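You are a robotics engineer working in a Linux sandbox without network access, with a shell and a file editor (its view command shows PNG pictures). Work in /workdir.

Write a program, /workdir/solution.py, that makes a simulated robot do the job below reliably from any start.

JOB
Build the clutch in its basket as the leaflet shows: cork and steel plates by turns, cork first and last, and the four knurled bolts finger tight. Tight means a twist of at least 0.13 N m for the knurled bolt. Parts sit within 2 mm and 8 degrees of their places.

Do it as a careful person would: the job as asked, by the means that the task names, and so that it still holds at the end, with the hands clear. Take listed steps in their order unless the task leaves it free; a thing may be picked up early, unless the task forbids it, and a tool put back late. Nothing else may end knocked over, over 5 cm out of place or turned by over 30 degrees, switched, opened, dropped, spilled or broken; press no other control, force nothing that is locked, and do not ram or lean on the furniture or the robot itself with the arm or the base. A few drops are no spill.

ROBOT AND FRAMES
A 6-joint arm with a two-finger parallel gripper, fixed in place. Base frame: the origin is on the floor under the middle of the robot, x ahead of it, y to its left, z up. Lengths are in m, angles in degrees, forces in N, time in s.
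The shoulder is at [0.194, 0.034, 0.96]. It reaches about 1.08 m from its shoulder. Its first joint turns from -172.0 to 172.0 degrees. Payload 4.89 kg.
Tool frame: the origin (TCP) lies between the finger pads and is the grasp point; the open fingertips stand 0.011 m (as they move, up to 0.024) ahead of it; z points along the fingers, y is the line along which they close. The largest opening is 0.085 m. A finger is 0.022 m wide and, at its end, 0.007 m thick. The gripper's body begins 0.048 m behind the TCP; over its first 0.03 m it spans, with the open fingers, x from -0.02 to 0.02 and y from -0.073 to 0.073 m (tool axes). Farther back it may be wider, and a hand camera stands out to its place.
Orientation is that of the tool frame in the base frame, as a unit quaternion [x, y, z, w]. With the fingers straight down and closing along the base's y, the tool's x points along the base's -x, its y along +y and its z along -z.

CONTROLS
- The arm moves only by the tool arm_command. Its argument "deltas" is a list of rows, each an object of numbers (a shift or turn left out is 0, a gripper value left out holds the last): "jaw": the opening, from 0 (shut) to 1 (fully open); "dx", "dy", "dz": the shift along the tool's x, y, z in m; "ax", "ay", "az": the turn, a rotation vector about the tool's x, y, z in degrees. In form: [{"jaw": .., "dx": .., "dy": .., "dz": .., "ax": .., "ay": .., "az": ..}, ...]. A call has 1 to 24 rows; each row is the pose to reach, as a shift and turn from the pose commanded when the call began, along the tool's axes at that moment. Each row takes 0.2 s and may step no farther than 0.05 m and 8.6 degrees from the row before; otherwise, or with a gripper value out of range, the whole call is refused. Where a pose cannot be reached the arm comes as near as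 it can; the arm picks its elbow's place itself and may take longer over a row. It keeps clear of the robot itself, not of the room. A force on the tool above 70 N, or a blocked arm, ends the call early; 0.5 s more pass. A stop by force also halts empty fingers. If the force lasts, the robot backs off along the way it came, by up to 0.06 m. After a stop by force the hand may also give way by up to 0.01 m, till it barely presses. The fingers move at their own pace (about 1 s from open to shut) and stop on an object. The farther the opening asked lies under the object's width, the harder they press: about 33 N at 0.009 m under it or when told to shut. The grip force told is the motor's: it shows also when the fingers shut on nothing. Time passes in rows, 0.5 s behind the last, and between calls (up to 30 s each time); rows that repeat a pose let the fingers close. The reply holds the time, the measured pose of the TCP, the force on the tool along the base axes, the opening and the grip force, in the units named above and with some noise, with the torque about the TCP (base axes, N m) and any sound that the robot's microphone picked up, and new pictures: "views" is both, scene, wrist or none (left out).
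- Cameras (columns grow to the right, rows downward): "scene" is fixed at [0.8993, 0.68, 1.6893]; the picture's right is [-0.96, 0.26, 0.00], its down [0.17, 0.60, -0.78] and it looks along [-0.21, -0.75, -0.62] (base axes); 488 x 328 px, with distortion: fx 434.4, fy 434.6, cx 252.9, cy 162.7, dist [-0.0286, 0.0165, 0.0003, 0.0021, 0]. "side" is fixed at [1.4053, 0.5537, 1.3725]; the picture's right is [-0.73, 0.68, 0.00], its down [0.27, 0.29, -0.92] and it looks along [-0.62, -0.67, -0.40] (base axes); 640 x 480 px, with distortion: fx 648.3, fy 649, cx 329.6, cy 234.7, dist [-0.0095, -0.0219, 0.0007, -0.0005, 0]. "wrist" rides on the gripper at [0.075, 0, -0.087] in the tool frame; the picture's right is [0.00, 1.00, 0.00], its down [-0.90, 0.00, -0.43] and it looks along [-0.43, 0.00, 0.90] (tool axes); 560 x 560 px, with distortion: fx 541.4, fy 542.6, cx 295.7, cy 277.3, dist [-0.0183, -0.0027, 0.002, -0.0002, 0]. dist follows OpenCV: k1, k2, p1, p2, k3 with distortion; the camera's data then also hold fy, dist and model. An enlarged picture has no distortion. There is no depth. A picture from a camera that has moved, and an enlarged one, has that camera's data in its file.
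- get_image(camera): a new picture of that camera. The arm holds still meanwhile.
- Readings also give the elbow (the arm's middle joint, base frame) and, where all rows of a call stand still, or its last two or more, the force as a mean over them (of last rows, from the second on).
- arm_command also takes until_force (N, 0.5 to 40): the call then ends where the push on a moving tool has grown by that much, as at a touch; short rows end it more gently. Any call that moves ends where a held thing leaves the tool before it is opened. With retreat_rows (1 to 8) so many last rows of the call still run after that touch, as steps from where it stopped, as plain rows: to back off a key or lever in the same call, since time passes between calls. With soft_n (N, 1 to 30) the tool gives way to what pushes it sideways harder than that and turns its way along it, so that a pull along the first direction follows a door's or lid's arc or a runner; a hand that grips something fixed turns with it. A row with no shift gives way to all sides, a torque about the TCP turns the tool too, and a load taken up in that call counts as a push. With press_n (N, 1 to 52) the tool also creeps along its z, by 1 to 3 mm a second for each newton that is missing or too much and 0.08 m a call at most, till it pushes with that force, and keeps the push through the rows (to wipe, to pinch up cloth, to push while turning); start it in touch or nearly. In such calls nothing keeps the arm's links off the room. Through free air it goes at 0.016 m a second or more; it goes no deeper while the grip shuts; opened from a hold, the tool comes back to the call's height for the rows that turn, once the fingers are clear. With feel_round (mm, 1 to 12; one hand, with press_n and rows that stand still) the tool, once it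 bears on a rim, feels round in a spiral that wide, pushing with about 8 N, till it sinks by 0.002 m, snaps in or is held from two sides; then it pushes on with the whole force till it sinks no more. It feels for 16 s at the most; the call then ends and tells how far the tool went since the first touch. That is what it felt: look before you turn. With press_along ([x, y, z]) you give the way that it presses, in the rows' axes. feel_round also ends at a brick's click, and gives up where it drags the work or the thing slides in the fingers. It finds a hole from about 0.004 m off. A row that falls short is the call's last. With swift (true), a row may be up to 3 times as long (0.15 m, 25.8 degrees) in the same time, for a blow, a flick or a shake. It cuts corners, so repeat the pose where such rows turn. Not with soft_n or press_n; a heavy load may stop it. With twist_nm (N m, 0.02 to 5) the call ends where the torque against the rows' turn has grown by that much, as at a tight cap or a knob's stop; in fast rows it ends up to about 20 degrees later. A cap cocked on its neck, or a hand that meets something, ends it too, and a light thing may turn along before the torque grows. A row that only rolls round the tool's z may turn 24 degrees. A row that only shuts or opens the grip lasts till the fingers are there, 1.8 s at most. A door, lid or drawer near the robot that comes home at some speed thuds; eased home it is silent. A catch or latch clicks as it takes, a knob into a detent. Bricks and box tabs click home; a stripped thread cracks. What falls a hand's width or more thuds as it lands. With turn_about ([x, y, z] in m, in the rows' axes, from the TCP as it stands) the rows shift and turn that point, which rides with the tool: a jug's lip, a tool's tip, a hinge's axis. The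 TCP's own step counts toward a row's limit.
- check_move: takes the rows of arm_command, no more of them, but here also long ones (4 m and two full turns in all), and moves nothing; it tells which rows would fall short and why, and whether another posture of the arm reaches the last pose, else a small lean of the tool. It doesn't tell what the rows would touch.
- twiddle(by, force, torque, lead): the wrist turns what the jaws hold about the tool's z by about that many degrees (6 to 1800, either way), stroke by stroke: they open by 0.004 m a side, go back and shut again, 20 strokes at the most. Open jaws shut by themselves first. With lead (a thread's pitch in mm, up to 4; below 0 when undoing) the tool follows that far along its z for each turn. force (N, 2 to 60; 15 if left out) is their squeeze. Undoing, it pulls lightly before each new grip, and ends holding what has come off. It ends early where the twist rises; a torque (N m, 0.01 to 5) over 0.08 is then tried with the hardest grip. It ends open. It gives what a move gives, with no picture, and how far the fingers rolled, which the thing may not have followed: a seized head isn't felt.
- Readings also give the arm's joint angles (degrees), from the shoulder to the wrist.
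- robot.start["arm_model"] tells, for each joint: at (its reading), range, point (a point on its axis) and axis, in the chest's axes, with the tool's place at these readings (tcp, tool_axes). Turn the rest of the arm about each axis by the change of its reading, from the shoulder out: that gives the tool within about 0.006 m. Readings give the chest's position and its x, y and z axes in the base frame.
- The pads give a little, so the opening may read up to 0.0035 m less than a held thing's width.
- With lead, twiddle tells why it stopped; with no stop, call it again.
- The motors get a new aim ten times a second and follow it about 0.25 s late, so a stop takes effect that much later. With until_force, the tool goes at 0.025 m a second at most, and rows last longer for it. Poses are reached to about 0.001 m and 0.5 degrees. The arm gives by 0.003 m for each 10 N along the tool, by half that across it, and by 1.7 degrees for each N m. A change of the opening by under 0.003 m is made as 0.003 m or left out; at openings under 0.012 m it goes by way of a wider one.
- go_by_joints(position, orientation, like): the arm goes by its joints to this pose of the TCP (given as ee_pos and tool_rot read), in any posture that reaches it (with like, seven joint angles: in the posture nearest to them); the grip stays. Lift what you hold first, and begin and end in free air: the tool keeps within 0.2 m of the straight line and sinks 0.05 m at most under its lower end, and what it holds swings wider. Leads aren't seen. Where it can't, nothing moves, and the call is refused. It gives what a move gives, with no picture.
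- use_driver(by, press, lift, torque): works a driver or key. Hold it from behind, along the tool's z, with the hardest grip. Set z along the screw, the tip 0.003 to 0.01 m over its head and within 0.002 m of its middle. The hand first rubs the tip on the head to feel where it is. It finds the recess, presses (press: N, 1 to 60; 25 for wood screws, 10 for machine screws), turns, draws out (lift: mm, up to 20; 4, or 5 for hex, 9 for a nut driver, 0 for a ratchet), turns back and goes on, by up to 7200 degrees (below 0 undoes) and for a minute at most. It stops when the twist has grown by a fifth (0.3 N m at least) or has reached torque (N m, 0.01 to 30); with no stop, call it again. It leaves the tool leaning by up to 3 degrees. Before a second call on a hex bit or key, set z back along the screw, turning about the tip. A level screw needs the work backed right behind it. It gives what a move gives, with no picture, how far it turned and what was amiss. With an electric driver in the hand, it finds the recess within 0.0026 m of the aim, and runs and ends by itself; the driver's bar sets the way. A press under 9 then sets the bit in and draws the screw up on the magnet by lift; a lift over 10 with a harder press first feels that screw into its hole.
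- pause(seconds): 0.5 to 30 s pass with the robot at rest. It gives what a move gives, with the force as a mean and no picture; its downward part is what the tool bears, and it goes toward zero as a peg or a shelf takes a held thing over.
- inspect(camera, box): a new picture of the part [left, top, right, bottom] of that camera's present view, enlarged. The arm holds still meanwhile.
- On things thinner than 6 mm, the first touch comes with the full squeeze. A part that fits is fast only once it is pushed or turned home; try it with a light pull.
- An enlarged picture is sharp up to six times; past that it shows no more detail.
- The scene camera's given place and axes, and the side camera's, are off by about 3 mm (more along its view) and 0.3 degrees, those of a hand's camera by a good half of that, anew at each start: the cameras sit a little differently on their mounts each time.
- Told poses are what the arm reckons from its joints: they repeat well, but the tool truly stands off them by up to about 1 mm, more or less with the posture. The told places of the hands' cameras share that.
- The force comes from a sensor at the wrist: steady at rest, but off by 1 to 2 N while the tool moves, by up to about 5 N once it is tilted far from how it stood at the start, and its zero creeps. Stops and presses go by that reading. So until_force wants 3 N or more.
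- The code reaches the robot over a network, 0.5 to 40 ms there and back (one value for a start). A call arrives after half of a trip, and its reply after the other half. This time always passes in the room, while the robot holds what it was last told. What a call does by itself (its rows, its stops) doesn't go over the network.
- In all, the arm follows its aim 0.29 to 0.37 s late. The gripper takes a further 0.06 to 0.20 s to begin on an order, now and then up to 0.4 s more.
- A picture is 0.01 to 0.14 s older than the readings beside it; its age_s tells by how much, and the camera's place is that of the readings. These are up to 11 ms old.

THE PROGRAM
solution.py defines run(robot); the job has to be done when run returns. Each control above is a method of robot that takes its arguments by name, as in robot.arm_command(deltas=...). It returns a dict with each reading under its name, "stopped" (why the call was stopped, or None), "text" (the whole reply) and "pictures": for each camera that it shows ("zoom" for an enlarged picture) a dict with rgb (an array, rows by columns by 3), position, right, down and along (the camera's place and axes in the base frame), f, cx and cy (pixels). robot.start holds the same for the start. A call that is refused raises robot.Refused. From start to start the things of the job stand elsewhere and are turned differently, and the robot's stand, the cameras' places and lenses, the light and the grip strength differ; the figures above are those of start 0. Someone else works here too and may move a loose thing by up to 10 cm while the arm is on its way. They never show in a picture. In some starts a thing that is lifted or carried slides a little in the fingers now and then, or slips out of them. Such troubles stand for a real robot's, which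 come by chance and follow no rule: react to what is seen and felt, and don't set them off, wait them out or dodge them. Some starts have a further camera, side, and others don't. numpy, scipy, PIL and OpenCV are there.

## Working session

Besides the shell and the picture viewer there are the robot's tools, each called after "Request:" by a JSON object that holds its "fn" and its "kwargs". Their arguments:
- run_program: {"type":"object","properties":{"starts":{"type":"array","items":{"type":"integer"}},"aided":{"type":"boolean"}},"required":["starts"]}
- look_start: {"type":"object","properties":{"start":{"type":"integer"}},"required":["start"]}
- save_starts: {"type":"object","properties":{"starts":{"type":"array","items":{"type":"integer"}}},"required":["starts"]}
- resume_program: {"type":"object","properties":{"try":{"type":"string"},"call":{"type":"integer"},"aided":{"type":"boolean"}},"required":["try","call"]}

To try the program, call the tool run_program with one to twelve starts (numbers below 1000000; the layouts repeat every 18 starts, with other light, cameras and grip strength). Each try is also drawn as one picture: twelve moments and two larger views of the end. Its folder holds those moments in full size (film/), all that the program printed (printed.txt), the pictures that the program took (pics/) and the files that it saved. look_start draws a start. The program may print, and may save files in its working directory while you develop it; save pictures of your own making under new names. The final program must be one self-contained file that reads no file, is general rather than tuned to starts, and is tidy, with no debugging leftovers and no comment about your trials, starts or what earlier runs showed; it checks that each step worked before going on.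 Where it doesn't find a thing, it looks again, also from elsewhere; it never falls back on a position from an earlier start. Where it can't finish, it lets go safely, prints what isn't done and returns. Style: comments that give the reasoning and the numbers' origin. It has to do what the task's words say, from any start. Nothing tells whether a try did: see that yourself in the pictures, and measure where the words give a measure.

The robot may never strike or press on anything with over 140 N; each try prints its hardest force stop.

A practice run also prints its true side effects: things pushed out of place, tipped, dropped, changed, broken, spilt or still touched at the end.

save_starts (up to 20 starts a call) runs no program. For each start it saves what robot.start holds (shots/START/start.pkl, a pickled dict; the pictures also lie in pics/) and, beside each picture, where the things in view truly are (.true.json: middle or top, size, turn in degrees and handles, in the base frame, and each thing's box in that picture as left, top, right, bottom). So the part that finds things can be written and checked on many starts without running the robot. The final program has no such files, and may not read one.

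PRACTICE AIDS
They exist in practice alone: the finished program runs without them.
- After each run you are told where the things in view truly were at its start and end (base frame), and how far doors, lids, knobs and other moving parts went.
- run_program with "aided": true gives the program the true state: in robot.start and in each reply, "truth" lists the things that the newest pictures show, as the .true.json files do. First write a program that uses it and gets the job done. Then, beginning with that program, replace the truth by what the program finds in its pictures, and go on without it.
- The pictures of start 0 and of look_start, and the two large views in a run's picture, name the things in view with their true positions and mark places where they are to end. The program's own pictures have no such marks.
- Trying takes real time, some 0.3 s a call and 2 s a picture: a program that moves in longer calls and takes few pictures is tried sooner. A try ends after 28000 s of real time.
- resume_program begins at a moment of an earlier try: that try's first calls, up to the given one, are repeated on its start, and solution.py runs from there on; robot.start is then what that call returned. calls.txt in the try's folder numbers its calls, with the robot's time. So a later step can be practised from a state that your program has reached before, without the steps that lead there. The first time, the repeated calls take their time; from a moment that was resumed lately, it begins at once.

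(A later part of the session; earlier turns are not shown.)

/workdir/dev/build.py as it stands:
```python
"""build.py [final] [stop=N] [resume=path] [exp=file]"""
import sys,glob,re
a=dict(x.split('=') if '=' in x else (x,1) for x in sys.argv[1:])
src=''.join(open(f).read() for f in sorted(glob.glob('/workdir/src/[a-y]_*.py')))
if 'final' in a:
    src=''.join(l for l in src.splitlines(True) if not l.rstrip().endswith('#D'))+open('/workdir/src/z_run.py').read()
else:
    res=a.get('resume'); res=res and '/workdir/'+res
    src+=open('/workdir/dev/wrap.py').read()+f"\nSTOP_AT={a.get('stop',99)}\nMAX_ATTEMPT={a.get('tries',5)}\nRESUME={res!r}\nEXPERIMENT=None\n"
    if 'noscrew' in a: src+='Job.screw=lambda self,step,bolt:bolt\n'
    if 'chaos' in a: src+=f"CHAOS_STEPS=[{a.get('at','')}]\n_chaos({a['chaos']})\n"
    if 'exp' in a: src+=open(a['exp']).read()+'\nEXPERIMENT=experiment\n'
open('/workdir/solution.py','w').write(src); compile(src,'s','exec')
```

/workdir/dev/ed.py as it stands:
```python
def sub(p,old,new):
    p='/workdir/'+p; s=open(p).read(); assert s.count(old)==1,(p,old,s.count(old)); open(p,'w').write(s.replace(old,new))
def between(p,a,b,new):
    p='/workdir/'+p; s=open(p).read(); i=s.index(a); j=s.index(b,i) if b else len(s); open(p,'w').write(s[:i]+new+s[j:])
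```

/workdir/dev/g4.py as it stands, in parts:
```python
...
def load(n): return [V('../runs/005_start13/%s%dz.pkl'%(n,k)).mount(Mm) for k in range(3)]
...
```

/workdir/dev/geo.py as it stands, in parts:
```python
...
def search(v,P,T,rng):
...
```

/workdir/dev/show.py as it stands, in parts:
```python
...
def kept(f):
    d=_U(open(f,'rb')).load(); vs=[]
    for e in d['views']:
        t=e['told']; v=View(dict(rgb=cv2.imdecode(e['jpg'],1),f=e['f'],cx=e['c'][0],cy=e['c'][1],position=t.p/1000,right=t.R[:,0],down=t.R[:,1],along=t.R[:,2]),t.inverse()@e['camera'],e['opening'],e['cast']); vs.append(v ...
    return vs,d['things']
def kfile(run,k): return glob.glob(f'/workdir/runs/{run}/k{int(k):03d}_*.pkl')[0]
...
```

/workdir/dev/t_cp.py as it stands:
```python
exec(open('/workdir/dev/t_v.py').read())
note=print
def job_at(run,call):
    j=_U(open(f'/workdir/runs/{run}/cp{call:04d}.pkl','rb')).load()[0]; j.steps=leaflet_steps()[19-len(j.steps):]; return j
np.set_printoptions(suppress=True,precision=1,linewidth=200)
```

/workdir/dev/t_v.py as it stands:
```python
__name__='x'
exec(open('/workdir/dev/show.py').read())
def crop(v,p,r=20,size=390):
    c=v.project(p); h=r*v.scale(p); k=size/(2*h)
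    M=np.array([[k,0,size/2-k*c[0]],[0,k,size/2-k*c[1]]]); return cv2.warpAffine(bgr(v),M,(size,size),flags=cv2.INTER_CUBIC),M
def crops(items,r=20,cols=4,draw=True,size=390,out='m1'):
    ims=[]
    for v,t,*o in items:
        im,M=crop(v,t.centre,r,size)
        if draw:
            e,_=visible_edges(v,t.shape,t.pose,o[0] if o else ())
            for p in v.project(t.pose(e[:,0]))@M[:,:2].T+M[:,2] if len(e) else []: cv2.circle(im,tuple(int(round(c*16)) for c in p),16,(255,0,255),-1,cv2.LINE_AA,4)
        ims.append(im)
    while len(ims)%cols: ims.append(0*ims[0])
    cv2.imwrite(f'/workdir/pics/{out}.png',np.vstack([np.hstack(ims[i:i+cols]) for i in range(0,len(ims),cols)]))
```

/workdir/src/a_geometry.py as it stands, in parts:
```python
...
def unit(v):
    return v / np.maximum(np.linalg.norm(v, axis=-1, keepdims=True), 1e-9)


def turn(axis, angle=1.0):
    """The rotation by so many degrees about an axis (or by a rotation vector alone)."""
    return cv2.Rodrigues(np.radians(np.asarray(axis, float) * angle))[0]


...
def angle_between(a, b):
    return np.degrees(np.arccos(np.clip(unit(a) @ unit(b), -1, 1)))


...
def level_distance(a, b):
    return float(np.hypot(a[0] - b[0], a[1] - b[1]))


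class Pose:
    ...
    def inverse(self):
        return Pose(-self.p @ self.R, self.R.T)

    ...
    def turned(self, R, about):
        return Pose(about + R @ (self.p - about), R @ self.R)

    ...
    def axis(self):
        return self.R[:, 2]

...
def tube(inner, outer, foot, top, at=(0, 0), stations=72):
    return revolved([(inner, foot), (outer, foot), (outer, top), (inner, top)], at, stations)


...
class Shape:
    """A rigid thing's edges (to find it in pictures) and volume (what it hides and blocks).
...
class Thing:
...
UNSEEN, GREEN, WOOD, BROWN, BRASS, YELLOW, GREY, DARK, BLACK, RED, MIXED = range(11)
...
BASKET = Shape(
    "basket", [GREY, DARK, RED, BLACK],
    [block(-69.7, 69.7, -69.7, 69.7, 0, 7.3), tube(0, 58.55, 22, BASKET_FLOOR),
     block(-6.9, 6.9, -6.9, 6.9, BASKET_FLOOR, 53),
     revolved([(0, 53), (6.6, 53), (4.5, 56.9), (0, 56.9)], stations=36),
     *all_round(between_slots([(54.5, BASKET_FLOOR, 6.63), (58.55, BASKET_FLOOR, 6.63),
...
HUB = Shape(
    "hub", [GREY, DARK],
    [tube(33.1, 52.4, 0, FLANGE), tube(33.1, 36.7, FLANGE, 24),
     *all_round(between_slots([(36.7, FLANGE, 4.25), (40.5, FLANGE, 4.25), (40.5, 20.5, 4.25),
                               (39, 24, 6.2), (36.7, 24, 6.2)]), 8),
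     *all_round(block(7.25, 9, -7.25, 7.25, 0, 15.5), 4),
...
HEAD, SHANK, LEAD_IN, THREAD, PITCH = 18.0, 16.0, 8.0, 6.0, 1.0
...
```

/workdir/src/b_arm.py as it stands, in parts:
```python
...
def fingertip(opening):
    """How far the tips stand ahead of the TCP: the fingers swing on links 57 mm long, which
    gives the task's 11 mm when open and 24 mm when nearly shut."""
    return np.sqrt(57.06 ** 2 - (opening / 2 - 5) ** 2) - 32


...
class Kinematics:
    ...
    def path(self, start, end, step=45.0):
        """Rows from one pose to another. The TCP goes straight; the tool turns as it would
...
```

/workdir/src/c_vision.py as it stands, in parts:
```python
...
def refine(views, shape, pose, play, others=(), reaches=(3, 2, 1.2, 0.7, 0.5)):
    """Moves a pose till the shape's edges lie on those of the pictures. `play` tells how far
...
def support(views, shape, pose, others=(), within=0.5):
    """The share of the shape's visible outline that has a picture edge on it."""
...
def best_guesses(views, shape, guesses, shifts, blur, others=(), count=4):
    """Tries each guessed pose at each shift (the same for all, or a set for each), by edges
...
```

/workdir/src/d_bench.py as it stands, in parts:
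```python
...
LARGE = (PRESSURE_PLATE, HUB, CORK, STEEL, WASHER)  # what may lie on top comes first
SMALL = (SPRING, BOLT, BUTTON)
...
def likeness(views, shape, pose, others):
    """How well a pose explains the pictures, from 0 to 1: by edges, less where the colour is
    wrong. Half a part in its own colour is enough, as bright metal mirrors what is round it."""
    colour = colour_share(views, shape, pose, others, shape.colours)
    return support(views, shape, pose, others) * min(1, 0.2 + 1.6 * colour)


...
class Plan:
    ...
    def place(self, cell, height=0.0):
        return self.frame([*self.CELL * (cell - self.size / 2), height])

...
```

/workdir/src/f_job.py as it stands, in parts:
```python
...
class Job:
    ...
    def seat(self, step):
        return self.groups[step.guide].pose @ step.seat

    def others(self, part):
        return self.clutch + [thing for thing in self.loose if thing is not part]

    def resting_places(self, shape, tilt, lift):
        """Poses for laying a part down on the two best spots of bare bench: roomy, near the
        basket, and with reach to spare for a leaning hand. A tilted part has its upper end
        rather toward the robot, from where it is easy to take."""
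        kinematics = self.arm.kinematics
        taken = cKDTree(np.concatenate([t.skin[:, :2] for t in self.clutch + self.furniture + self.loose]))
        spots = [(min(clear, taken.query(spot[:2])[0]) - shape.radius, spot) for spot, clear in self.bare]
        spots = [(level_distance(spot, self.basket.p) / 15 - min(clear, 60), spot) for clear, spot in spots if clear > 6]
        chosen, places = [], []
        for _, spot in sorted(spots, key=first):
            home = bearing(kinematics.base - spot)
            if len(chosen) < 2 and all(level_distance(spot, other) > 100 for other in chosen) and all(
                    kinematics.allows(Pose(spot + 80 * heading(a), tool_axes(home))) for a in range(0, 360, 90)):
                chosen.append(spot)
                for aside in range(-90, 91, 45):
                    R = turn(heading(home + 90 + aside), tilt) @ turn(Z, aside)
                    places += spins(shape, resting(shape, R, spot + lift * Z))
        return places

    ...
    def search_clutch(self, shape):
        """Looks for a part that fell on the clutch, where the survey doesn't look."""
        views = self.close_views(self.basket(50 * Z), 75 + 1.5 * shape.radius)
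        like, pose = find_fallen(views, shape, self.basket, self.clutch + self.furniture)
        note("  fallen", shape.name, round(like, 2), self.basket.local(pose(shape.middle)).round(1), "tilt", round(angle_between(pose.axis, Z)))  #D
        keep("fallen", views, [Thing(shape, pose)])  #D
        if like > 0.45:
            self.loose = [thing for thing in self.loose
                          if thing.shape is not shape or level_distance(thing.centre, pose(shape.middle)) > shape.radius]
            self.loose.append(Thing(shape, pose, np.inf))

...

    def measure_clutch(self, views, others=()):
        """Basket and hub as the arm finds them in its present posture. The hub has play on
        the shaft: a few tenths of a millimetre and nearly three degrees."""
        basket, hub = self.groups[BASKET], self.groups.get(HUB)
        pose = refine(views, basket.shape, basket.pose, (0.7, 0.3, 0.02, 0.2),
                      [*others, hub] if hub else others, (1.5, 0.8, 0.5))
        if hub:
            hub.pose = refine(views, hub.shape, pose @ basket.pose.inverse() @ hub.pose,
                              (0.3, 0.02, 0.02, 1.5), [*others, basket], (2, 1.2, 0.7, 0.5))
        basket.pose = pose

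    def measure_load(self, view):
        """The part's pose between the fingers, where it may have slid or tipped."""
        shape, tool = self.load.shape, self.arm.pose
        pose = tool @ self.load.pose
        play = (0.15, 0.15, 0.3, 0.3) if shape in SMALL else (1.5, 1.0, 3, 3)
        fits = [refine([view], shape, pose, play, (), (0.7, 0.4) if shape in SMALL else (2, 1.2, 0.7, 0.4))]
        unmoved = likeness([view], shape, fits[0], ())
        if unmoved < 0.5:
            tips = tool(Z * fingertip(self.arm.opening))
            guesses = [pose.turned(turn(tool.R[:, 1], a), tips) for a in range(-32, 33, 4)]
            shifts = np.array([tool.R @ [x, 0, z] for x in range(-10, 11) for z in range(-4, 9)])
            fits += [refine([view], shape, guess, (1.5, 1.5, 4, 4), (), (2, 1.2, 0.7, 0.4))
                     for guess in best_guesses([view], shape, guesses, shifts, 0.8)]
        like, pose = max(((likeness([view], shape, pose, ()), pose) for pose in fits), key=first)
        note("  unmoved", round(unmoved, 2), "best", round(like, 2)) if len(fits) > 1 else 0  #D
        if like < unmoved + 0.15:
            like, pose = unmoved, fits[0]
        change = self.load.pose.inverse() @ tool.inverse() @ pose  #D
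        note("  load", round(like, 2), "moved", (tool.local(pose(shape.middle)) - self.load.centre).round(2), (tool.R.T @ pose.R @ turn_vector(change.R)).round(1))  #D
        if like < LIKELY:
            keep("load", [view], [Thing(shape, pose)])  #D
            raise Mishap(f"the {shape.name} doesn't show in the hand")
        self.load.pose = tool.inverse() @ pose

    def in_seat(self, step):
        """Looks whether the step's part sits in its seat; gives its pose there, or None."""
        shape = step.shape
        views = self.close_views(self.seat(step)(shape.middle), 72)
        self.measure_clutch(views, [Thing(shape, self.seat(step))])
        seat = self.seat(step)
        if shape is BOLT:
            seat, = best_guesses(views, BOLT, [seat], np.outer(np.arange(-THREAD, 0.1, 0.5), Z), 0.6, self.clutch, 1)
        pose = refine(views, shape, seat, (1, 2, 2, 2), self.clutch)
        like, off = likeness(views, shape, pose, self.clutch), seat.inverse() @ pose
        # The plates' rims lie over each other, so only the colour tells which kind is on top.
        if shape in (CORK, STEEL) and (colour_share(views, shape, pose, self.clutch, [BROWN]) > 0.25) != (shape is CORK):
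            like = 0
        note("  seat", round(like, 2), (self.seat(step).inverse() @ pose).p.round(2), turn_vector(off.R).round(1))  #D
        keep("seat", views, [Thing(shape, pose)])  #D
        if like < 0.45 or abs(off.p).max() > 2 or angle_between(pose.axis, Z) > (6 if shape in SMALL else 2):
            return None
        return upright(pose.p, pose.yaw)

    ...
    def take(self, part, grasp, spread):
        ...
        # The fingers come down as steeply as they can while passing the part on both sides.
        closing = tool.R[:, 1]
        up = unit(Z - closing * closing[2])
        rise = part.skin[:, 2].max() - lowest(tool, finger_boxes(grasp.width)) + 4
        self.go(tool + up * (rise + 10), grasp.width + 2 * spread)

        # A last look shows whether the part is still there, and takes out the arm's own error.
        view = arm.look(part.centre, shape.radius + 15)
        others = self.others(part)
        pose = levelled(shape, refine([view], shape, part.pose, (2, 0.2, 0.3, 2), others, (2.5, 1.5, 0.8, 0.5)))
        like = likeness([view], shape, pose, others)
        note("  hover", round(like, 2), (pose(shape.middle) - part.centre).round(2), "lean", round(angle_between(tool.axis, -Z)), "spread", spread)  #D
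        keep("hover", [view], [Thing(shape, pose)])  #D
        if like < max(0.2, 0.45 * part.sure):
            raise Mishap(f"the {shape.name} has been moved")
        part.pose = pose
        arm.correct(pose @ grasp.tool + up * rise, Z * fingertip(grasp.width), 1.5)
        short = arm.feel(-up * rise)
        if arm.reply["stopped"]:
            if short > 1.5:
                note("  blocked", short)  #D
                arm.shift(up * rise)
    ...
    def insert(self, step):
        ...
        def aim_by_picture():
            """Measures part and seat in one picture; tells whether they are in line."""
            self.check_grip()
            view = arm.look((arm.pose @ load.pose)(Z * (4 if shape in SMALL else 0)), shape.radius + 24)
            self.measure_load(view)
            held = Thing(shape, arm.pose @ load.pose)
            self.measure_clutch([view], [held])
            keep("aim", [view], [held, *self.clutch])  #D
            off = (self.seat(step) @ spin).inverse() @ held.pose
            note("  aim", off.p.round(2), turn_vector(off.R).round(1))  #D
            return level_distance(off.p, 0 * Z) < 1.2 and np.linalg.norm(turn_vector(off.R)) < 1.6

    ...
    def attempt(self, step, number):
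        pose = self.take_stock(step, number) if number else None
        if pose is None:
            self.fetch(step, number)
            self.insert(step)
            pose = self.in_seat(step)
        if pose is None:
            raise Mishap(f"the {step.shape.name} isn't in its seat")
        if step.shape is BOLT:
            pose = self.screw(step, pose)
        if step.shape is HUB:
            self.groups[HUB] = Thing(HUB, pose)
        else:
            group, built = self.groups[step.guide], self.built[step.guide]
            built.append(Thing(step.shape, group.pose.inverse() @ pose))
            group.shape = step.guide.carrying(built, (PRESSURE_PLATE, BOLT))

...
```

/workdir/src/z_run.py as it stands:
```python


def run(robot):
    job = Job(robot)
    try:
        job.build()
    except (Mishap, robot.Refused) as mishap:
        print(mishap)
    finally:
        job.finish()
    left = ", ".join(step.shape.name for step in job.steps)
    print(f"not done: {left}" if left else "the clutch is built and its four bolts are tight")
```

View /workdir/pics/m1.png

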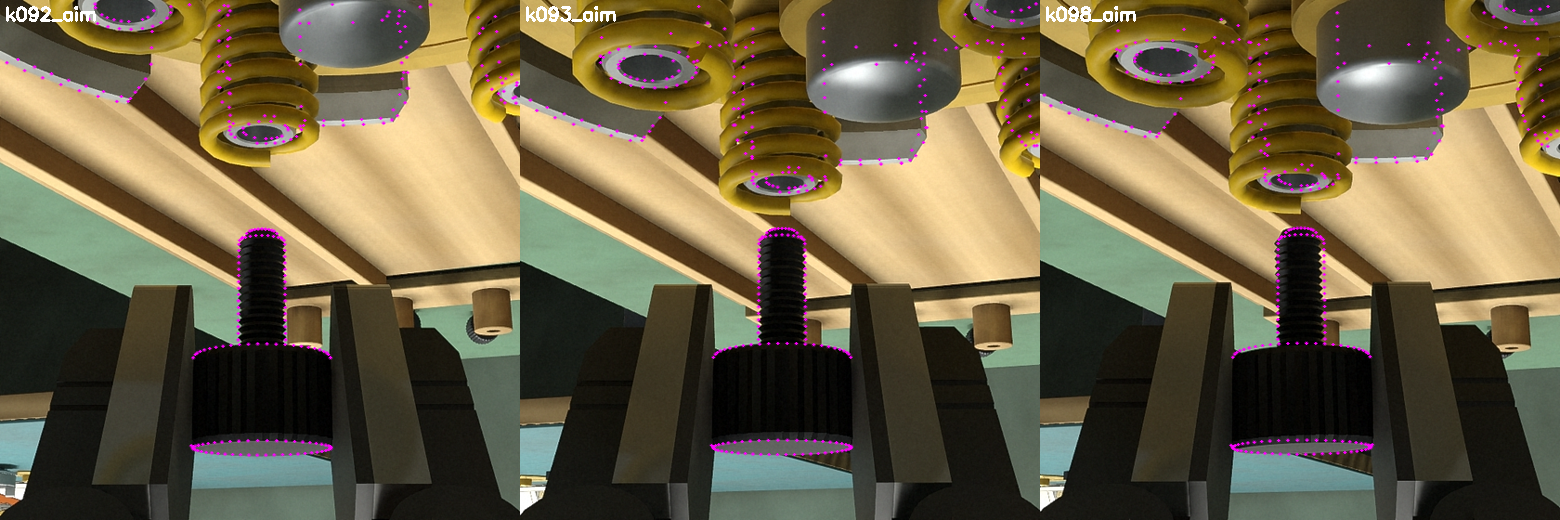

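```bash
cd /workdir && cat > dev/t_aim.py <<'EOF'
exec(open('/workdir/dev/t_cp.py').read())
import re,sys
np.set_printoptions(precision=1,sign=' ')
def episodes(run,names=('bolt',)):
    L=open(f'/workdir/runs/{run}/log.txt').read().splitlines()
    marks=[(int(l[1:5]),l) for l in L if '== step' in l or 'MISHAP' in l]
    for (c,l),nxt in zip(marks,marks[1:]+[(9999,'')]):
        f=f'/workdir/runs/{run}/cp{c:04d}.pkl'
        if 'MISHAP' in l or not any(n in l for n in names): continue
        k=int(re.search(r' k(\d+)',l)[1]); ks=[]
        for kk in range(k+1,k+30):
            g=glob.glob(f'/workdir/runs/{run}/k{kk:03d}_*.pkl')
            if not g or 'seat' in g[0]: break
            if 'aim' in g[0]: ks.append(kk)
        ends=[float(x.split('end')[1].split()[0]) for x in L if '  end ' in x and c<int(x[1:5])<=nxt[0]]
        if ks: yield c,ks,ends
RING=Shape('post',[GREY,DARK],[tube(3.1,4.9,0,2,stations=48)],shown_from=2)
def tight(job,views,others,reach=(0.8,0.5),yaw=0.3):
    basket,hub=job.groups[BASKET],job.groups[HUB]
    pose=refine(views,basket.shape,basket.pose,(0.7,0.3,0.02,0.2),[*others,hub],(1.5,0.8,0.5))
    hub.pose=refine(views,hub.shape,pose@basket.pose.inverse()@hub.pose,(0.3,0.02,0.02,yaw),[*others,basket],reach)
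    basket.pose=pose
if __name__=='x' and len(sys.argv)>1:
  for run in sys.argv[1:]:
    for c,ks,ends in episodes(run):
        jobs=[job_at(run,c) for _ in range(2)]; step=jobs[0].steps[0]; seat0=jobs[0].seat(step)
        for k in ks[:2]:
            (v,),(held,b,h)=kept(kfile(run,k))
            fw=unit(v.camera.axis*[1,1,0]); M=np.array([fw,np.cross(Z,fw),Z])
            jobs[0].measure_clutch([v],[held]); tight(jobs[1],[v],[held])
        ring=seat0+Z*(LEAD_IN-2)
        g,=best_guesses([v],RING,[ring],np.array([a*M[1]+b*Z for a in np.arange(-2,2.1,.2) for b in np.arange(-1.2,1.3,.2)]),0.3,(),1)
        g=refine([v],RING,g,(0.7,0.5,0.02,0.02),(),(0.5,0.3))
        d=M@(g.p-ring.p); s=-v.camera.axis[2]
        def img(d): return np.array([d[1],d[0]*s+d[2]*np.sqrt(1-s*s)])
        print(run[-7:],c,'pitch',round(np.degrees(np.arcsin(s))),'ring',img(d),round(support([v],RING,g,(),0.3),2),'| now',*[f"{img(M@(j.seat(step).p-seat0.p))-img(d)} fw {(M@(j.seat(step).p-seat0.p))[0]:.1f} |" for j in jobs],ends)
EOF
python3 dev/t_aim.py 028_start19 028_start20 028_start23 028_start28 028_start31 028_start32 028_start34 028_start35 027_start6
```

```text
start19 469 pitch 61 ring [ 0.1 -0.1] 0.43 | now [ 0. -0.] fw -0.1 | [ 0. -0.] fw -0.2 | [-1.0]
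start19 507 pitch 62 ring [-0.3  0.1] 0.45 | now [-0.1 -0.5] fw -0.5 | [ 0.  -0.3] fw -0.2 | [1.1]
start19 610 pitch 19 ring [ 0.2  0.3] 0.79 | now [ 0.1 -0.3] fw 0.2 | [ 0.1 -0.3] fw 0.2 | [0.6]
start20 475 pitch 20 ring [ 0.2  0.9] 0.86 | now [ 1.2 -0.4] fw 1.1 | [-0.  -0.7] fw 0.4 | [9.5, 7.6, 9.4, 8.1, 9.1, 8.0]
start20 576 pitch 20 ring [-0.8  1.1] 0.29 | now [ 0.4 -0.8] fw 0.2 | [ 0.4 -0.8] fw 0.2 | [0.9]
start20 598 pitch 20 ring [-2.   1.3] 0.17 | now [ 1.6 -1.6] fw -0.7 | [ 1.6 -1.6] fw -0.6 | [1.4]
start23 439 pitch 75 ring [-1.4  0.4] 0.02 | now [ 1.2 -0.3] fw 0.1 | [ 1.2 -0.3] fw 0.1 | [-2.0]
start23 463 pitch 71 ring [ 1.8  0.2] 0.14 | now [-1.9 -0.2] fw 0.0 | [-1.7 -0.2] fw 0.0 | [-0.5]
start23 485 pitch 62 ring [-0.4  0. ] 0.57 | now [ 0.1  0.2] fw 0.3 | [ 0.1  0.2] fw 0.3 | [1.0]
start23 509 pitch 28 ring [ 0.3  0.6] 0.79 | now [ 0.  -0.1] fw 0.8 | [ 0.  -0.1] fw 0.8 | [8.7, 8.8, 8.9, 0.8]
start28 436 pitch 53 ring [-0.6  0.7] 0.71 | now [ 0.1  0.1] fw 0.9 | [ 0.1  0.1] fw 0.9 | [8.0, 7.8, 1.8]
start28 469 pitch 61 ring [-0.2 -0.7] 0.27 | now [ 0.1  0.3] fw -0.5 | [ 0.1  0.3] fw -0.5 | [0.3]
start28 491 pitch 19 ring [ 0.1  1.1] 0.88 | now [-0.1 -0.2] fw 1.5 | [-0.2 -0.2] fw 1.4 | [9.7, 7.4, 9.5, 1.2]
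start31 478 pitch 61 ring [ 0.2  0.6] 0.36 | now [ 0.1 -0.4] fw 0.2 | [ 0.  -0.4] fw 0.2 | [0.3]
start31 501 pitch 65 ring [ 0.2  0. ] 0.73 | now [ 0.   0.1] fw 0.2 | [ 0.   0.1] fw 0.2 | [1.0]
start32 399 pitch 65 ring [ 0.5  0.5] 0.68 | now [-0.  0.] fw 0.6 | [-0.  0.] fw 0.6 | [0.1]
start32 421 pitch 62 ring [-0.  -0.4] 0.4 | now [ 0.   0.1] fw -0.3 | [-0.   0.1] fw -0.3 | [-0.5]
start32 445 pitch 52 ring [ 0.4  0. ] 0.69 | now [ 0.1 -0.1] fw -0.1 | [ 0.1 -0.1] fw -0.1 | [0.6]
start34 445 pitch 65 ring [ 0.4 -0.3] 0.71 | now [-0.1  0.2] fw -0.1 | [-0.1  0.1] fw -0.1 | [-0.4]
start34 467 pitch 19 ring [-2.   1.1] 0.09 | now [ 2.4 -1. ] fw 0.4 | [ 2.5 -1. ] fw 0.3 | [1.0]
start34 505 pitch 20 ring [-0.7  1.1] 0.04 | now [ 0.5 -1.1] fw -0.1 | [ 0.5 -1.1] fw -0.1 | [0.0]
start34 529 pitch 53 ring [ 0.  -0.4] 0.67 | now [ 0.2  0.2] fw -0.3 | [ 0.2  0.2] fw -0.3 | [2.0]
start35 523 pitch 20 ring [-0.   0.2] 0.83 | now [ 0.1 -0.2] fw 0.2 | [ 0.  -0.2] fw 0.2 | [7.3, 0.9]
start35 550 pitch 19 ring [-0.2  0.5] 0.83 | now [ 0.1 -0.2] fw 0.7 | [ 0.1 -0.2] fw 0.6 | [7.3, 7.4, 9.3, 1.2]
start35 588 pitch 71 ring [ 1.   0.3] 0.03 | now [-1.3 -0.2] fw 0.1 | [-1.2 -0.2] fw 0.1 | [0.1]
_start6 479 pitch 64 ring [-0.2  0.4] 0.72 | now [ 0.1  0.1] fw 0.6 | [ 0.1  0.1] fw 0.5 | [0.5]
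_start6 524 pitch 62 ring [-0.2  0.7] 0.64 | now [-0.  -0.3] fw 0.4 | [-0.  -0.3] fw 0.4 | [7.9, 1.6]
_start6 574 pitch 19 ring [-1.4  0.4] 0.57 | now [ 1.  -0.4] fw 0.2 | [ 0.9 -0.4] fw 0.1 | [0.0]
_start6 637 pitch 19 ring [-0.2  0.4] 0.85 | now [ 0.1 -0.2] fw 0.4 | [ 0.1 -0.2] fw 0.4 | [-0.5]
```

```bash
cd /workdir && grep -h -A1 "unmoved" runs/02[4-8]*/log.txt | grep -v "^--" | paste - - | sed 's/\[ *[0-9]* *[0-9]*\]//g' | awk '{ if ($4-$2>0.12) print }' | cut -c1-150; python3 dev/show.py 028_start20 124 125 126 127
```

```text
   unmoved 0.26 best 0.43	   load 0.43 moved [-4.75  0.13  7.69] [-0.7  3.2  0.5]
   unmoved 0.23 best 0.47	   load 0.47 moved [-2.1   0.15  3.69] [-0.3  7.9  0.2]
   unmoved 0.44 best 0.69	   load 0.69 moved [-0.32  0.13  1.38] [-1.4 -2.3 -0. ]
   unmoved 0.12 best 0.42	   load 0.42 moved [ 3.03  0.5  -2.37] [ 0.1  5.  -0.1]
   unmoved 0.2 best 0.43	   load 0.43 moved [-2.62 -0.11  5.01] [ 0.8  6.8 -0.8]
   unmoved 0.37 best 0.5	   load 0.37 moved [-0.   -0.   -0.01] [-0. -0.  0.]
   unmoved 0.46 best 0.69	   load 0.69 moved [ 0.42 -0.08  4.55] [ 0.2  1.  -1. ]
   unmoved 0.46 best 0.81	   load 0.81 moved [-4.01  0.05  8.07] [0. 5. 0.]
   unmoved 0.19 best 0.44	   load 0.44 moved [-0.52  0.29  8.61] [ 0.1 13.5  0.1]
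   unmoved 0.43 best 0.71	   load 0.71 moved [-3.85 -0.3   8.38] [-0.  5.  0.]
   unmoved 0.12 best 0.5	   load 0.5 moved [-6.57 -0.05  8.52] [ 1.4 31.3 -0.4]
   unmoved 0.29 best 0.7	   load 0.7 moved [-1.86 -0.01  4.79] [0.2 1.3 0. ]
```

View /workdir/pics/m1.png

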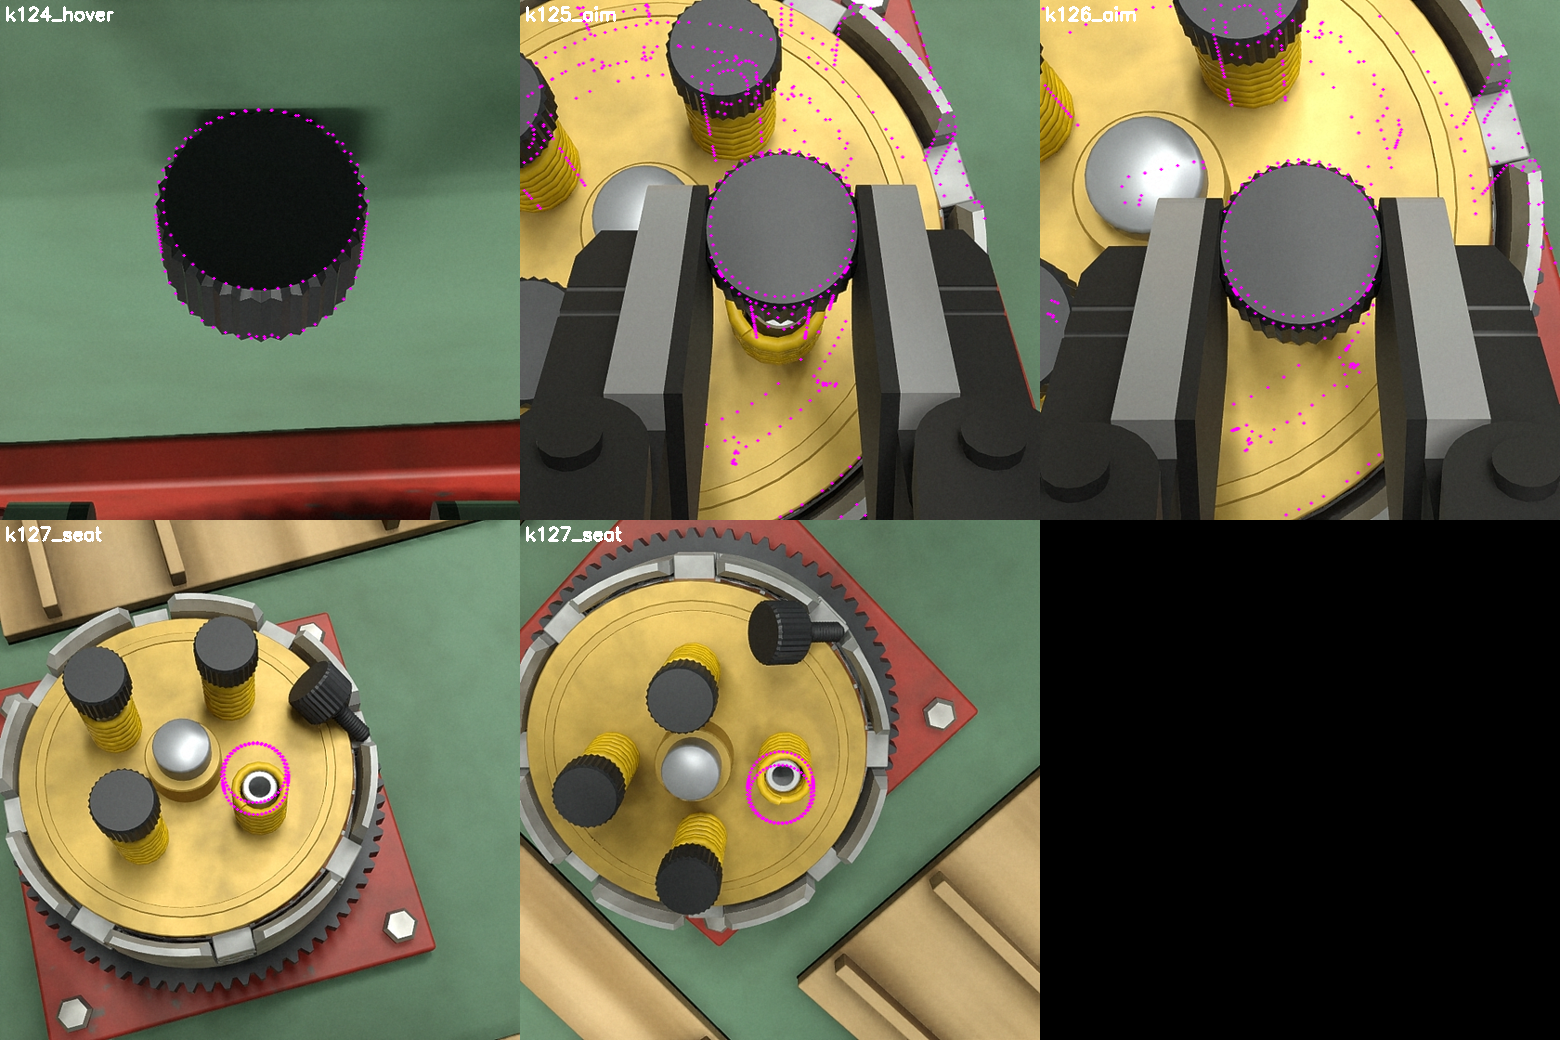

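```bash
cd /workdir && cat > dev/t_slide.py <<'EOF'
exec(open('/workdir/dev/t_cp.py').read())
import re,sys,os
np.set_printoptions(precision=1,sign=' ')
def pairs(run):
    """(hover view, part, first aim view, held) for each take"""
    fs=sorted(glob.glob(f'/workdir/runs/{run}/k*_*.pkl'))
    for a,b in zip(fs,fs[1:]):
        if 'hover' in a and ('aim' in b or 'load' in b): yield a,b
if len(sys.argv)>1:
  for d in sorted(sum([glob.glob(f'/workdir/runs/{p}_*') for p in sys.argv[1:]],[])):
    run=os.path.basename(d); L=open(d+'/log.txt').read().splitlines(); step=''
    for i,l in enumerate(L):
        if '== step' in l: step=l[13:45]
        if 'hover' in l: lean=l.split('lean')[1].split()[0]
        if '  load' in l:
            m=np.array(re.search(r'moved \[(.*?)\]',l)[1].split(),float); r=np.array(re.findall(r'\[(.*?)\]',l)[-1].split(),float)
            if np.linalg.norm(m)>1.3 or np.linalg.norm(r)>4:
                ends=[x.split('end')[1].split()[0] for x in L[i:i+14] if '  end ' in x]
                print(run,step,'lean',lean,L[i-1][13:45] if 'unmoved' in L[i-1] else '',l[13:],ends[:2])
EOF
python3 dev/t_slide.py 024 025 026 027 028
```

```text
Traceback (most recent call last):
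  File "/workdir/dev/t_slide.py", line 14, in <module>
    if 'hover' in l: lean=l.split('lean')[1].split()[0]
                          ~~~~~~~~~~~~~~~^^^
IndexError: list index out of range
```

```bash
cd /workdir && sed -i "s/if 'hover' in l: lean/if 'lean' in l: lean/; s/step=''/step=lean=''/" dev/t_slide.py && python3 dev/t_slide.py 024 025 026 027 028 | cut -c1-190
```

```text
027_start1 == step 10 thrust button k51 clo lean 51   unmoved 0.26 best 0.43   load 0.43 moved [-4.75  0.13  7.69] [-0.7  3.2  0.5] ['9.0', '9.4']
027_start14 == step 10 thrust button k54 clo lean 51   unmoved 0.23 best 0.47   load 0.47 moved [-2.1   0.15  3.69] [-0.3  7.9  0.2] ['11.2', '11.3']
027_start14 == step 12 spring k76 clock 628 lean 0   unmoved 0.44 best 0.69   load 0.69 moved [-0.32  0.13  1.38] [-1.4 -2.3 -0. ] ['0.3']
027_start16 == step 10 thrust button k53 clo lean 57   unmoved 0.12 best 0.42   load 0.42 moved [ 3.03  0.5  -2.37] [ 0.1  5.  -0.1] ['12.5', '12.4']
027_start16 == step 10 thrust button k53 clo lean 52   unmoved 0.2 best 0.43   load 0.43 moved [-2.62 -0.11  5.01] [ 0.8  6.8 -0.8] ['10.7', '10.5']
027_start17 == step 9 pressure plate k54 clo lean 11    load 0.8 moved [-0.28 -0.1   1.97] [0.3 0.1 4.7] ['0.4']
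027_start5 == step 1 hub k6 clock 104 lean 0   unmoved 0.46 best 0.69   load 0.69 moved [ 0.42 -0.08  4.55] [ 0.2  1.  -1. ] ['-0.3']
028_start20 == step 18 bolt k115 clock 1030 lean 45   unmoved 0.46 best 0.81   load 0.81 moved [-4.01  0.05  8.07] [0. 5. 0.] ['1.3']
028_start23 == step 15 bolt k83 clock 696 lean 36   unmoved 0.19 best 0.44   load 0.44 moved [-0.52  0.29  8.61] [ 0.1 13.5  0.1] ['-2.0']
028_start23 == step 15 bolt k83 clock 696 lean 36   unmoved 0.43 best 0.71   load 0.71 moved [-3.85 -0.3   8.38] [-0.  5.  0.] ['-2.0']
028_start31 == step 10 thrust button k52 clo lean 0   unmoved 0.12 best 0.5   load 0.5 moved [-6.57 -0.05  8.52] [ 1.4 31.3 -0.4] ['10.1', '10.3']
028_start34 == step 14 spring k78 clock 640 lean 0   unmoved 0.29 best 0.7   load 0.7 moved [-1.86 -0.01  4.79] [0.2 1.3 0. ] ['17.8', '17.8']
```

```bash
cd /workdir && cat > dev/t_sl2.py <<'EOF'
exec(open('/workdir/dev/t_cp.py').read())
import re
CASES=[('027_start14',78,[-0.32,0.13,1.38],[-1.4,-2.3,0]),('027_start5',8,[0.42,-0.08,4.55],[0.2,1,-1]),
('028_start20',125,[-4.01,0.05,8.07],[0,5,0]),('028_start23',85,[-0.52,0.29,8.61],[0.1,13.5,0.1]),
('028_start31',55,[-6.57,-0.05,8.52],[1.4,31.3,-0.4]),('028_start34',80,[-1.86,-0.01,4.79],[0.2,1.3,0])]
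def case(run,k,m,r):
    while 'aim' not in kfile(run,k): k+=1
    (v,),(held,*_)=kept(kfile(run,k))
    before=held.pose.turned(turn(-v.tool.R@r),held.centre)+-(v.tool.R@m)
    return v,held,Thing(held.shape,before)
if len(sys.argv)>1:
    items=[]
    for c in CASES[2:]:
        v,held,before=case(*c); items+=[(v,before),(v,held)]
    crops(items[::2]+items[1::2],r=20)
EOF
python3 dev/t_sl2.py 1; grep -A16 "step 15" runs/028_start23/log.txt | cut -c1-120; grep -A40 "step 14" runs/028_start34/log.txt | cut -c1-120 | head -30
```

```text
[ 439  1227] == step 15 bolt k83 clock 696
[ 443  1235]   study bolt 0.86 [ 157.6 -759.9  748. ] [ 0.   0.4 -0.1] tilt 89.9
[ 443  1236]    grasp cost 51.1 of 5379
[ 445  1241]   hover 0.68 [ 0.02  0.13 -0.01] lean 36 spread 2
[ 448  1249]   gripped 18.1 of 18.0 short 0.0 [1.6, 0.7, 0.2] 26.7
[ 451  1258]   unmoved 0.19 best 0.44
[ 451  1258]   load 0.44 moved [-0.52  0.29  8.61] [ 0.1 13.5  0.1]
[ 451  1259]   aim [ 6.5  -7.11 20.27] [-9.5 -9.7  0. ]
[ 453  1262]   unmoved 0.43 best 0.71
[ 453  1262]   load 0.71 moved [-3.85 -0.3   8.38] [-0.  5.  0.]
[ 453  1262]   aim [ 3.24 -1.96  7.06] [-3.6 -3.7 -0.3]
[ 455  1265]   load 0.68 moved [ 0.04 -0.    0.03] [ 0. -0.  0.]
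[ 455  1266]   aim [-0.05 -0.66 18.72] [ 0.1  0.1 -0.1]
[ 457  1272]   end -2.0 drop 3 False [-1.4, -0.1, 0.7]
[ 463  1284]   seat 0.58 [-0.63  0.44 -6.2 ] [-0.2  0.  -0. ]
[ 463  1284] == step 16 bolt k89 clock 734
[ 467  1292]   study bolt 0.86 [  74.3 -745.6  747.9] [-0.1  0.4 -0.5] tilt 89.9
[ 412  1149] == step 14 spring k78 clock 640
[ 416  1158]   study spring 0.93 [815.6 -83.1 751.6] [-0.2  0.3  0.9] tilt 0.2
[ 416  1158]    grasp cost 0.0 of 16656
[ 419  1170]   hover 0.87 [ 0.36 -0.5   0.01] lean 0 spread 4.5
[ 422  1178]   gripped 16.5 of 16.1 short 0.0 [-0.3, -0.4, 0.8] 40.9
[ 425  1187]   unmoved 0.29 best 0.7
[ 425  1187]   load 0.7 moved [-1.86 -0.01  4.79] [0.2 1.3 0. ]
[ 425  1187]   aim [-0.66  0.9  33.3 ] [-0.7 -1.1  0.1]
[ 427  1190]   load 0.7 moved [-0.    0.   -0.01] [-0.  0.  0.]
[ 427  1190]   aim [ 0.16  0.24 28.36] [-0.4 -0.1  0.1]
[ 429  1204]   end 17.8 drop 5 True [-0.5, -0.4, 0.5]
[ 432  1211]   load 0.69 moved [ 0.01  0.   -0.  ] [0. 0. 0.]
[ 432  1211]   aim [ 0.   -0.3  28.14] [-0.2  0.   0.1]
[ 434  1223]   end 17.8 drop 5 True [-0.4, 0.1, 1.0]
[ 437  1230]   load 0.7 moved [ 0.  0. -0.] [ 0.  0. -0.]
[ 437  1230]   aim [-0.22 -0.61 27.86] [-0.2  0.   0.2]
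[ 439  1247]   end -2.0 drop 5 False [-0.9, -0.6, 1.1]
[ 445  1259]   seat 0.79 [-0.54 -0.56 -1.72] [-0.9 -0.5  0. ]
[ 445  1259] == step 15 bolt k85 clock 694
[ 449  1268]   study bolt 0.85 [ 221.8 -826.9  764.8] [-0.2  1.  -0.2] tilt 0.8
[ 449  1268]    beside bolt 0.78 [ 209.5 -875.2  748.5] [-0.2  0.8  0.2] tilt 89.6
[ 449  1269]    beside bolt 0.7 [ 172.7 -814.4  749.8] [-1.2 -0.4 -2.6] tilt 95.9
[ 449  1270]    grasp cost 3.0 of 12960
[ 451  1276]   hover 0.76 [-0.27  0.1   0.01] lean 0 spread 4.5
[ 454  1282]   gripped 17.7 of 18.0 short 0.0 [-0.3, -0.1, 0.7] 40.8
[ 457  1292]   load 0.67 moved [-0.06 -0.03 -0.05] [-0.  0. -0.]
[ 457  1292]   aim [ 0.62 -0.99 24.96] [-0.  -0.4  0.5]
[ 459  1294]   load 0.67 moved [-0.03 -0.02 -0.03] [-0.  0. -0.]
[ 459  1294]   aim [-0.56 -0.32 16.28] [-0.2  0.1  0.6]
[ 461  1313]   end -0.4 drop 3 True [0.0, -0.4, -1.7]
```

View /workdir/pics/m1.png

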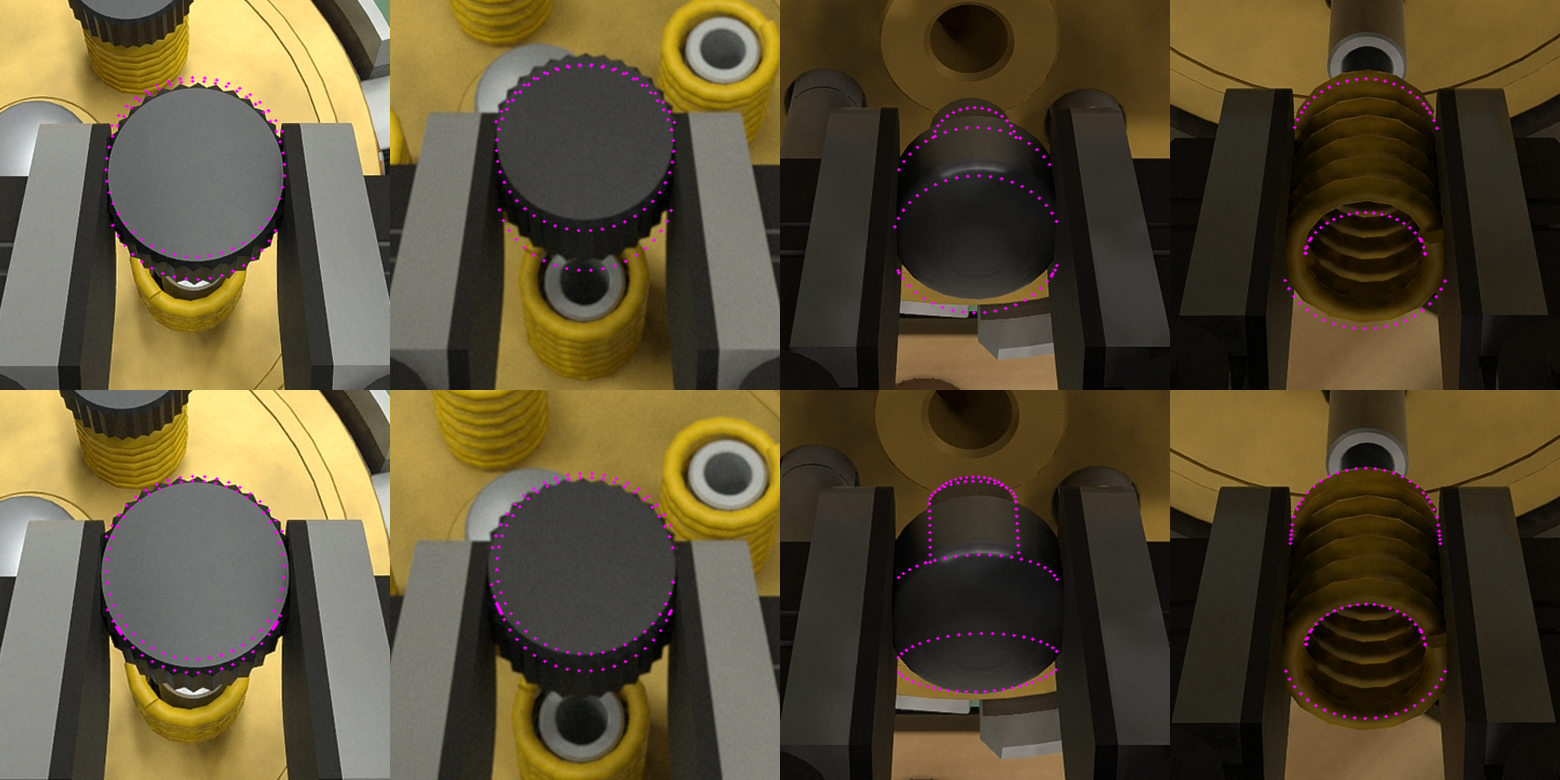

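```bash
cd /workdir && cat > /tmp/e.py <<'EOF'
exec(open('/workdir/dev/ed.py').read())
between('src/f_job.py','''    def measure_clutch(''','''        change = self.load.pose.inverse()''','''    def measure_clutch(self, views, others=(), turned=True):
        """Basket and hub as the arm finds them in its present posture. The hub has play on
        the shaft: a few tenths of a millimetre and nearly three degrees. Unless it may have
        been `turned`, it is held close, as its posts are easily taken for the springs' coils."""
        basket, hub = self.groups[BASKET], self.groups.get(HUB)
        pose = refine(views, basket.shape, basket.pose, (0.6, 0.6, 0.02, 0.2),
                      [*others, hub] if hub else others, (1.5, 0.8, 0.5))
        if hub:
            hub.pose = refine(views, hub.shape, pose @ basket.pose.inverse() @ hub.pose,
                              (0.3, 0.02, 0.02, 1.5 if turned else 0.3), [*others, basket],
                              (2, 1.2, 0.7, 0.5) if turned else (0.8, 0.5))
        basket.pose = pose

    def measure_load(self, view):
        """The part's pose between the fingers, where it may have slid or tipped."""
        shape, tool = self.load.shape, self.arm.pose
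        guesses = [tool @ self.load.pose]
        if shape in SMALL:
            # One picture can't tell how far away so small a part is. So only the ways that it
            # can go are tried: out along the fingers, or a little across their ends.
            play, reaches = (0.15, 0.15, 0.3, 0.3), (0.7, 0.4)
            shifts = np.concatenate([np.outer(np.arange(0, 8, 0.25), Z), np.outer(np.arange(0, 2.5, 0.25), X)])
        else:
            play, reaches = (1.5, 1.0, 3, 3), (2, 1.2, 0.7, 0.4)
            shifts = np.array([(x, 0, z) for x in range(-10, 11) for z in range(-4, 9)])
            tips = tool(Z * fingertip(self.arm.opening))
            guesses += [guesses[0].turned(turn(tool.R[:, 1], a), tips) for a in range(-32, 33, 4) if a]

        def fit(guess):
            pose = refine([view], shape, guess, play, (), reaches)
            return likeness([view], shape, pose, ()), pose
        like, pose = fit(guesses[0])
        if like < 0.55:
            moved = max(map(fit, best_guesses([view], shape, guesses, shifts @ tool.R.T, reaches[-2])), key=first)
            note("  unmoved", round(like, 2), "best", round(moved[0], 2))  #D
            if moved[0] > like + 0.1:
                like, pose = moved
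''')
sub('src/f_job.py','self.measure_clutch([view], [held])','self.measure_clutch([view], [held], turned=shape in LARGE)')
sub('src/f_job.py','''        if like < 0.45 or abs(off.p).max() > 2 or angle_between(pose.axis, Z) > (6 if shape in SMALL else 2):''','''        tilt = np.radians(angle_between(pose.axis, Z))
        if like < 0.45 or max(*abs(off.p), tilt * max(shape.radius, 20)) > 2:''')
sub('src/f_job.py','''        others = self.others(part)
        pose = levelled''','''        others = self.others(part) + self.furniture
        pose = levelled''')
sub('src/f_job.py','if like < max(0.2, 0.45 * part.sure):','if like < 0.22:')
sub('src/f_job.py','''        if step.shape is HUB:
            self.groups[HUB]''','''        self.forget(step.shape, pose)
        if step.shape is HUB:
            self.groups[HUB]''')
sub('src/f_job.py','''            self.loose = [thing for thing in self.loose
                          if thing.shape is not shape or level_distance(thing.centre, pose(shape.middle)) > shape.radius]
''','''            self.forget(shape, pose)
''')
sub('src/f_job.py','''    def resting_places(''','''    def forget(self, shape, pose):
        """Strikes out what was taken for a loose part of this shape at this place."""
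        self.loose = [thing for thing in self.loose
                      if thing.shape is not shape or level_distance(thing.centre, pose(shape.middle)) > shape.radius]

    def resting_places(''')
EOF
python3 /tmp/e.py && python3 dev/build.py && cat > /tmp/t.py <<'EOF'
import sys; sys.argv=sys.argv[:1]
exec(open('/workdir/dev/t_sl2.py').read())
import types
def run_load(v,shape,pose):
    job=types.SimpleNamespace(load=Thing(shape,v.tool.inverse()@pose),arm=types.SimpleNamespace(pose=v.tool,opening=v.opening))
    try: Job.measure_load(job,v)
    except Mishap as m: print(m)
    return Thing(shape,v.tool@job.load.pose)
keep=lambda *a:0
items=[]
for c in CASES:
    v,held,before=case(*c); items.append((v,run_load(v,before.shape,before.pose)))
crops(items[2:],r=20)
note=lambda *a:0
errs=collections.defaultdict(list)
for run in ['028_start19','028_start28','028_start32','028_start35']:
    for f in sorted(glob.glob(f'/workdir/runs/{run}/k*_aim.pkl'))[::2]:
        (v,),(held,*_)=kept(f)
        if held.shape in SMALL:
            for s in (0,2,4.5):
                t=run_load(v,held.shape,held.pose+-s*v.tool.axis); d=v.tool.R.T@(t.centre-held.centre)
                errs[held.shape.name,s].append(np.linalg.norm(d))
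for k,e in errs.items(): print(k,np.sort(e)[-8:],np.median(e).round(2),len(e))
EOF
python3 /tmp/t.py
```

```text
  unmoved 0.44 best 0.68
  load 0.68 moved [-0.  -0.   1.5] [-0. -0.  0.]
  unmoved 0.46 best 0.72
  load 0.72 moved [ 0.6 -0.1  3.7] [ 0.2  0.4 -0.9]
  unmoved 0.47 best 0.47
  load 0.47 moved [-0.1  0.  -0.1] [0.  0.1 0. ]
  unmoved 0.17 best 0.61
  load 0.61 moved [-0. -0.  2.] [-0.  0. -0.]
  unmoved 0.11 best 0.74
  load 0.74 moved [ 0. -0.  2.] [ 0.  0. -0.]
  unmoved 0.29 best 0.73
  load 0.73 moved [0.1 0.  1.5] [0. 0. 0.]
('thrust button', 0) [0.1 0.1 0.1 0.1] 0.07 4
('thrust button', 2) [0.1 0.1 0.5 0.5] 0.25 4
('thrust button', 4.5) [0.1 0.1 0.5 0.5] 0.25 4
('spring', 0) [0.1 0.1 0.1 0.1 0.1 0.1 0.1 0.2] 0.05 16
('spring', 2) [0.5 0.7 0.7 1.  1.  1.2 1.2 2.7] 0.52 16
('spring', 4.5) [0.5 0.5 0.7 0.7 1.  1.  1.2 1.2] 0.5 16
('bolt', 0) [0.1 0.1 0.1 0.1 0.1 0.1 0.1 0.2] 0.04 21
('bolt', 2) [0.5 0.6 0.6 0.7 0.9 0.9 1.  1. ] 0.43 21
('bolt', 4.5) [0.5 0.6 0.6 0.7 0.9 0.9 1.  1. ] 0.44 21
```

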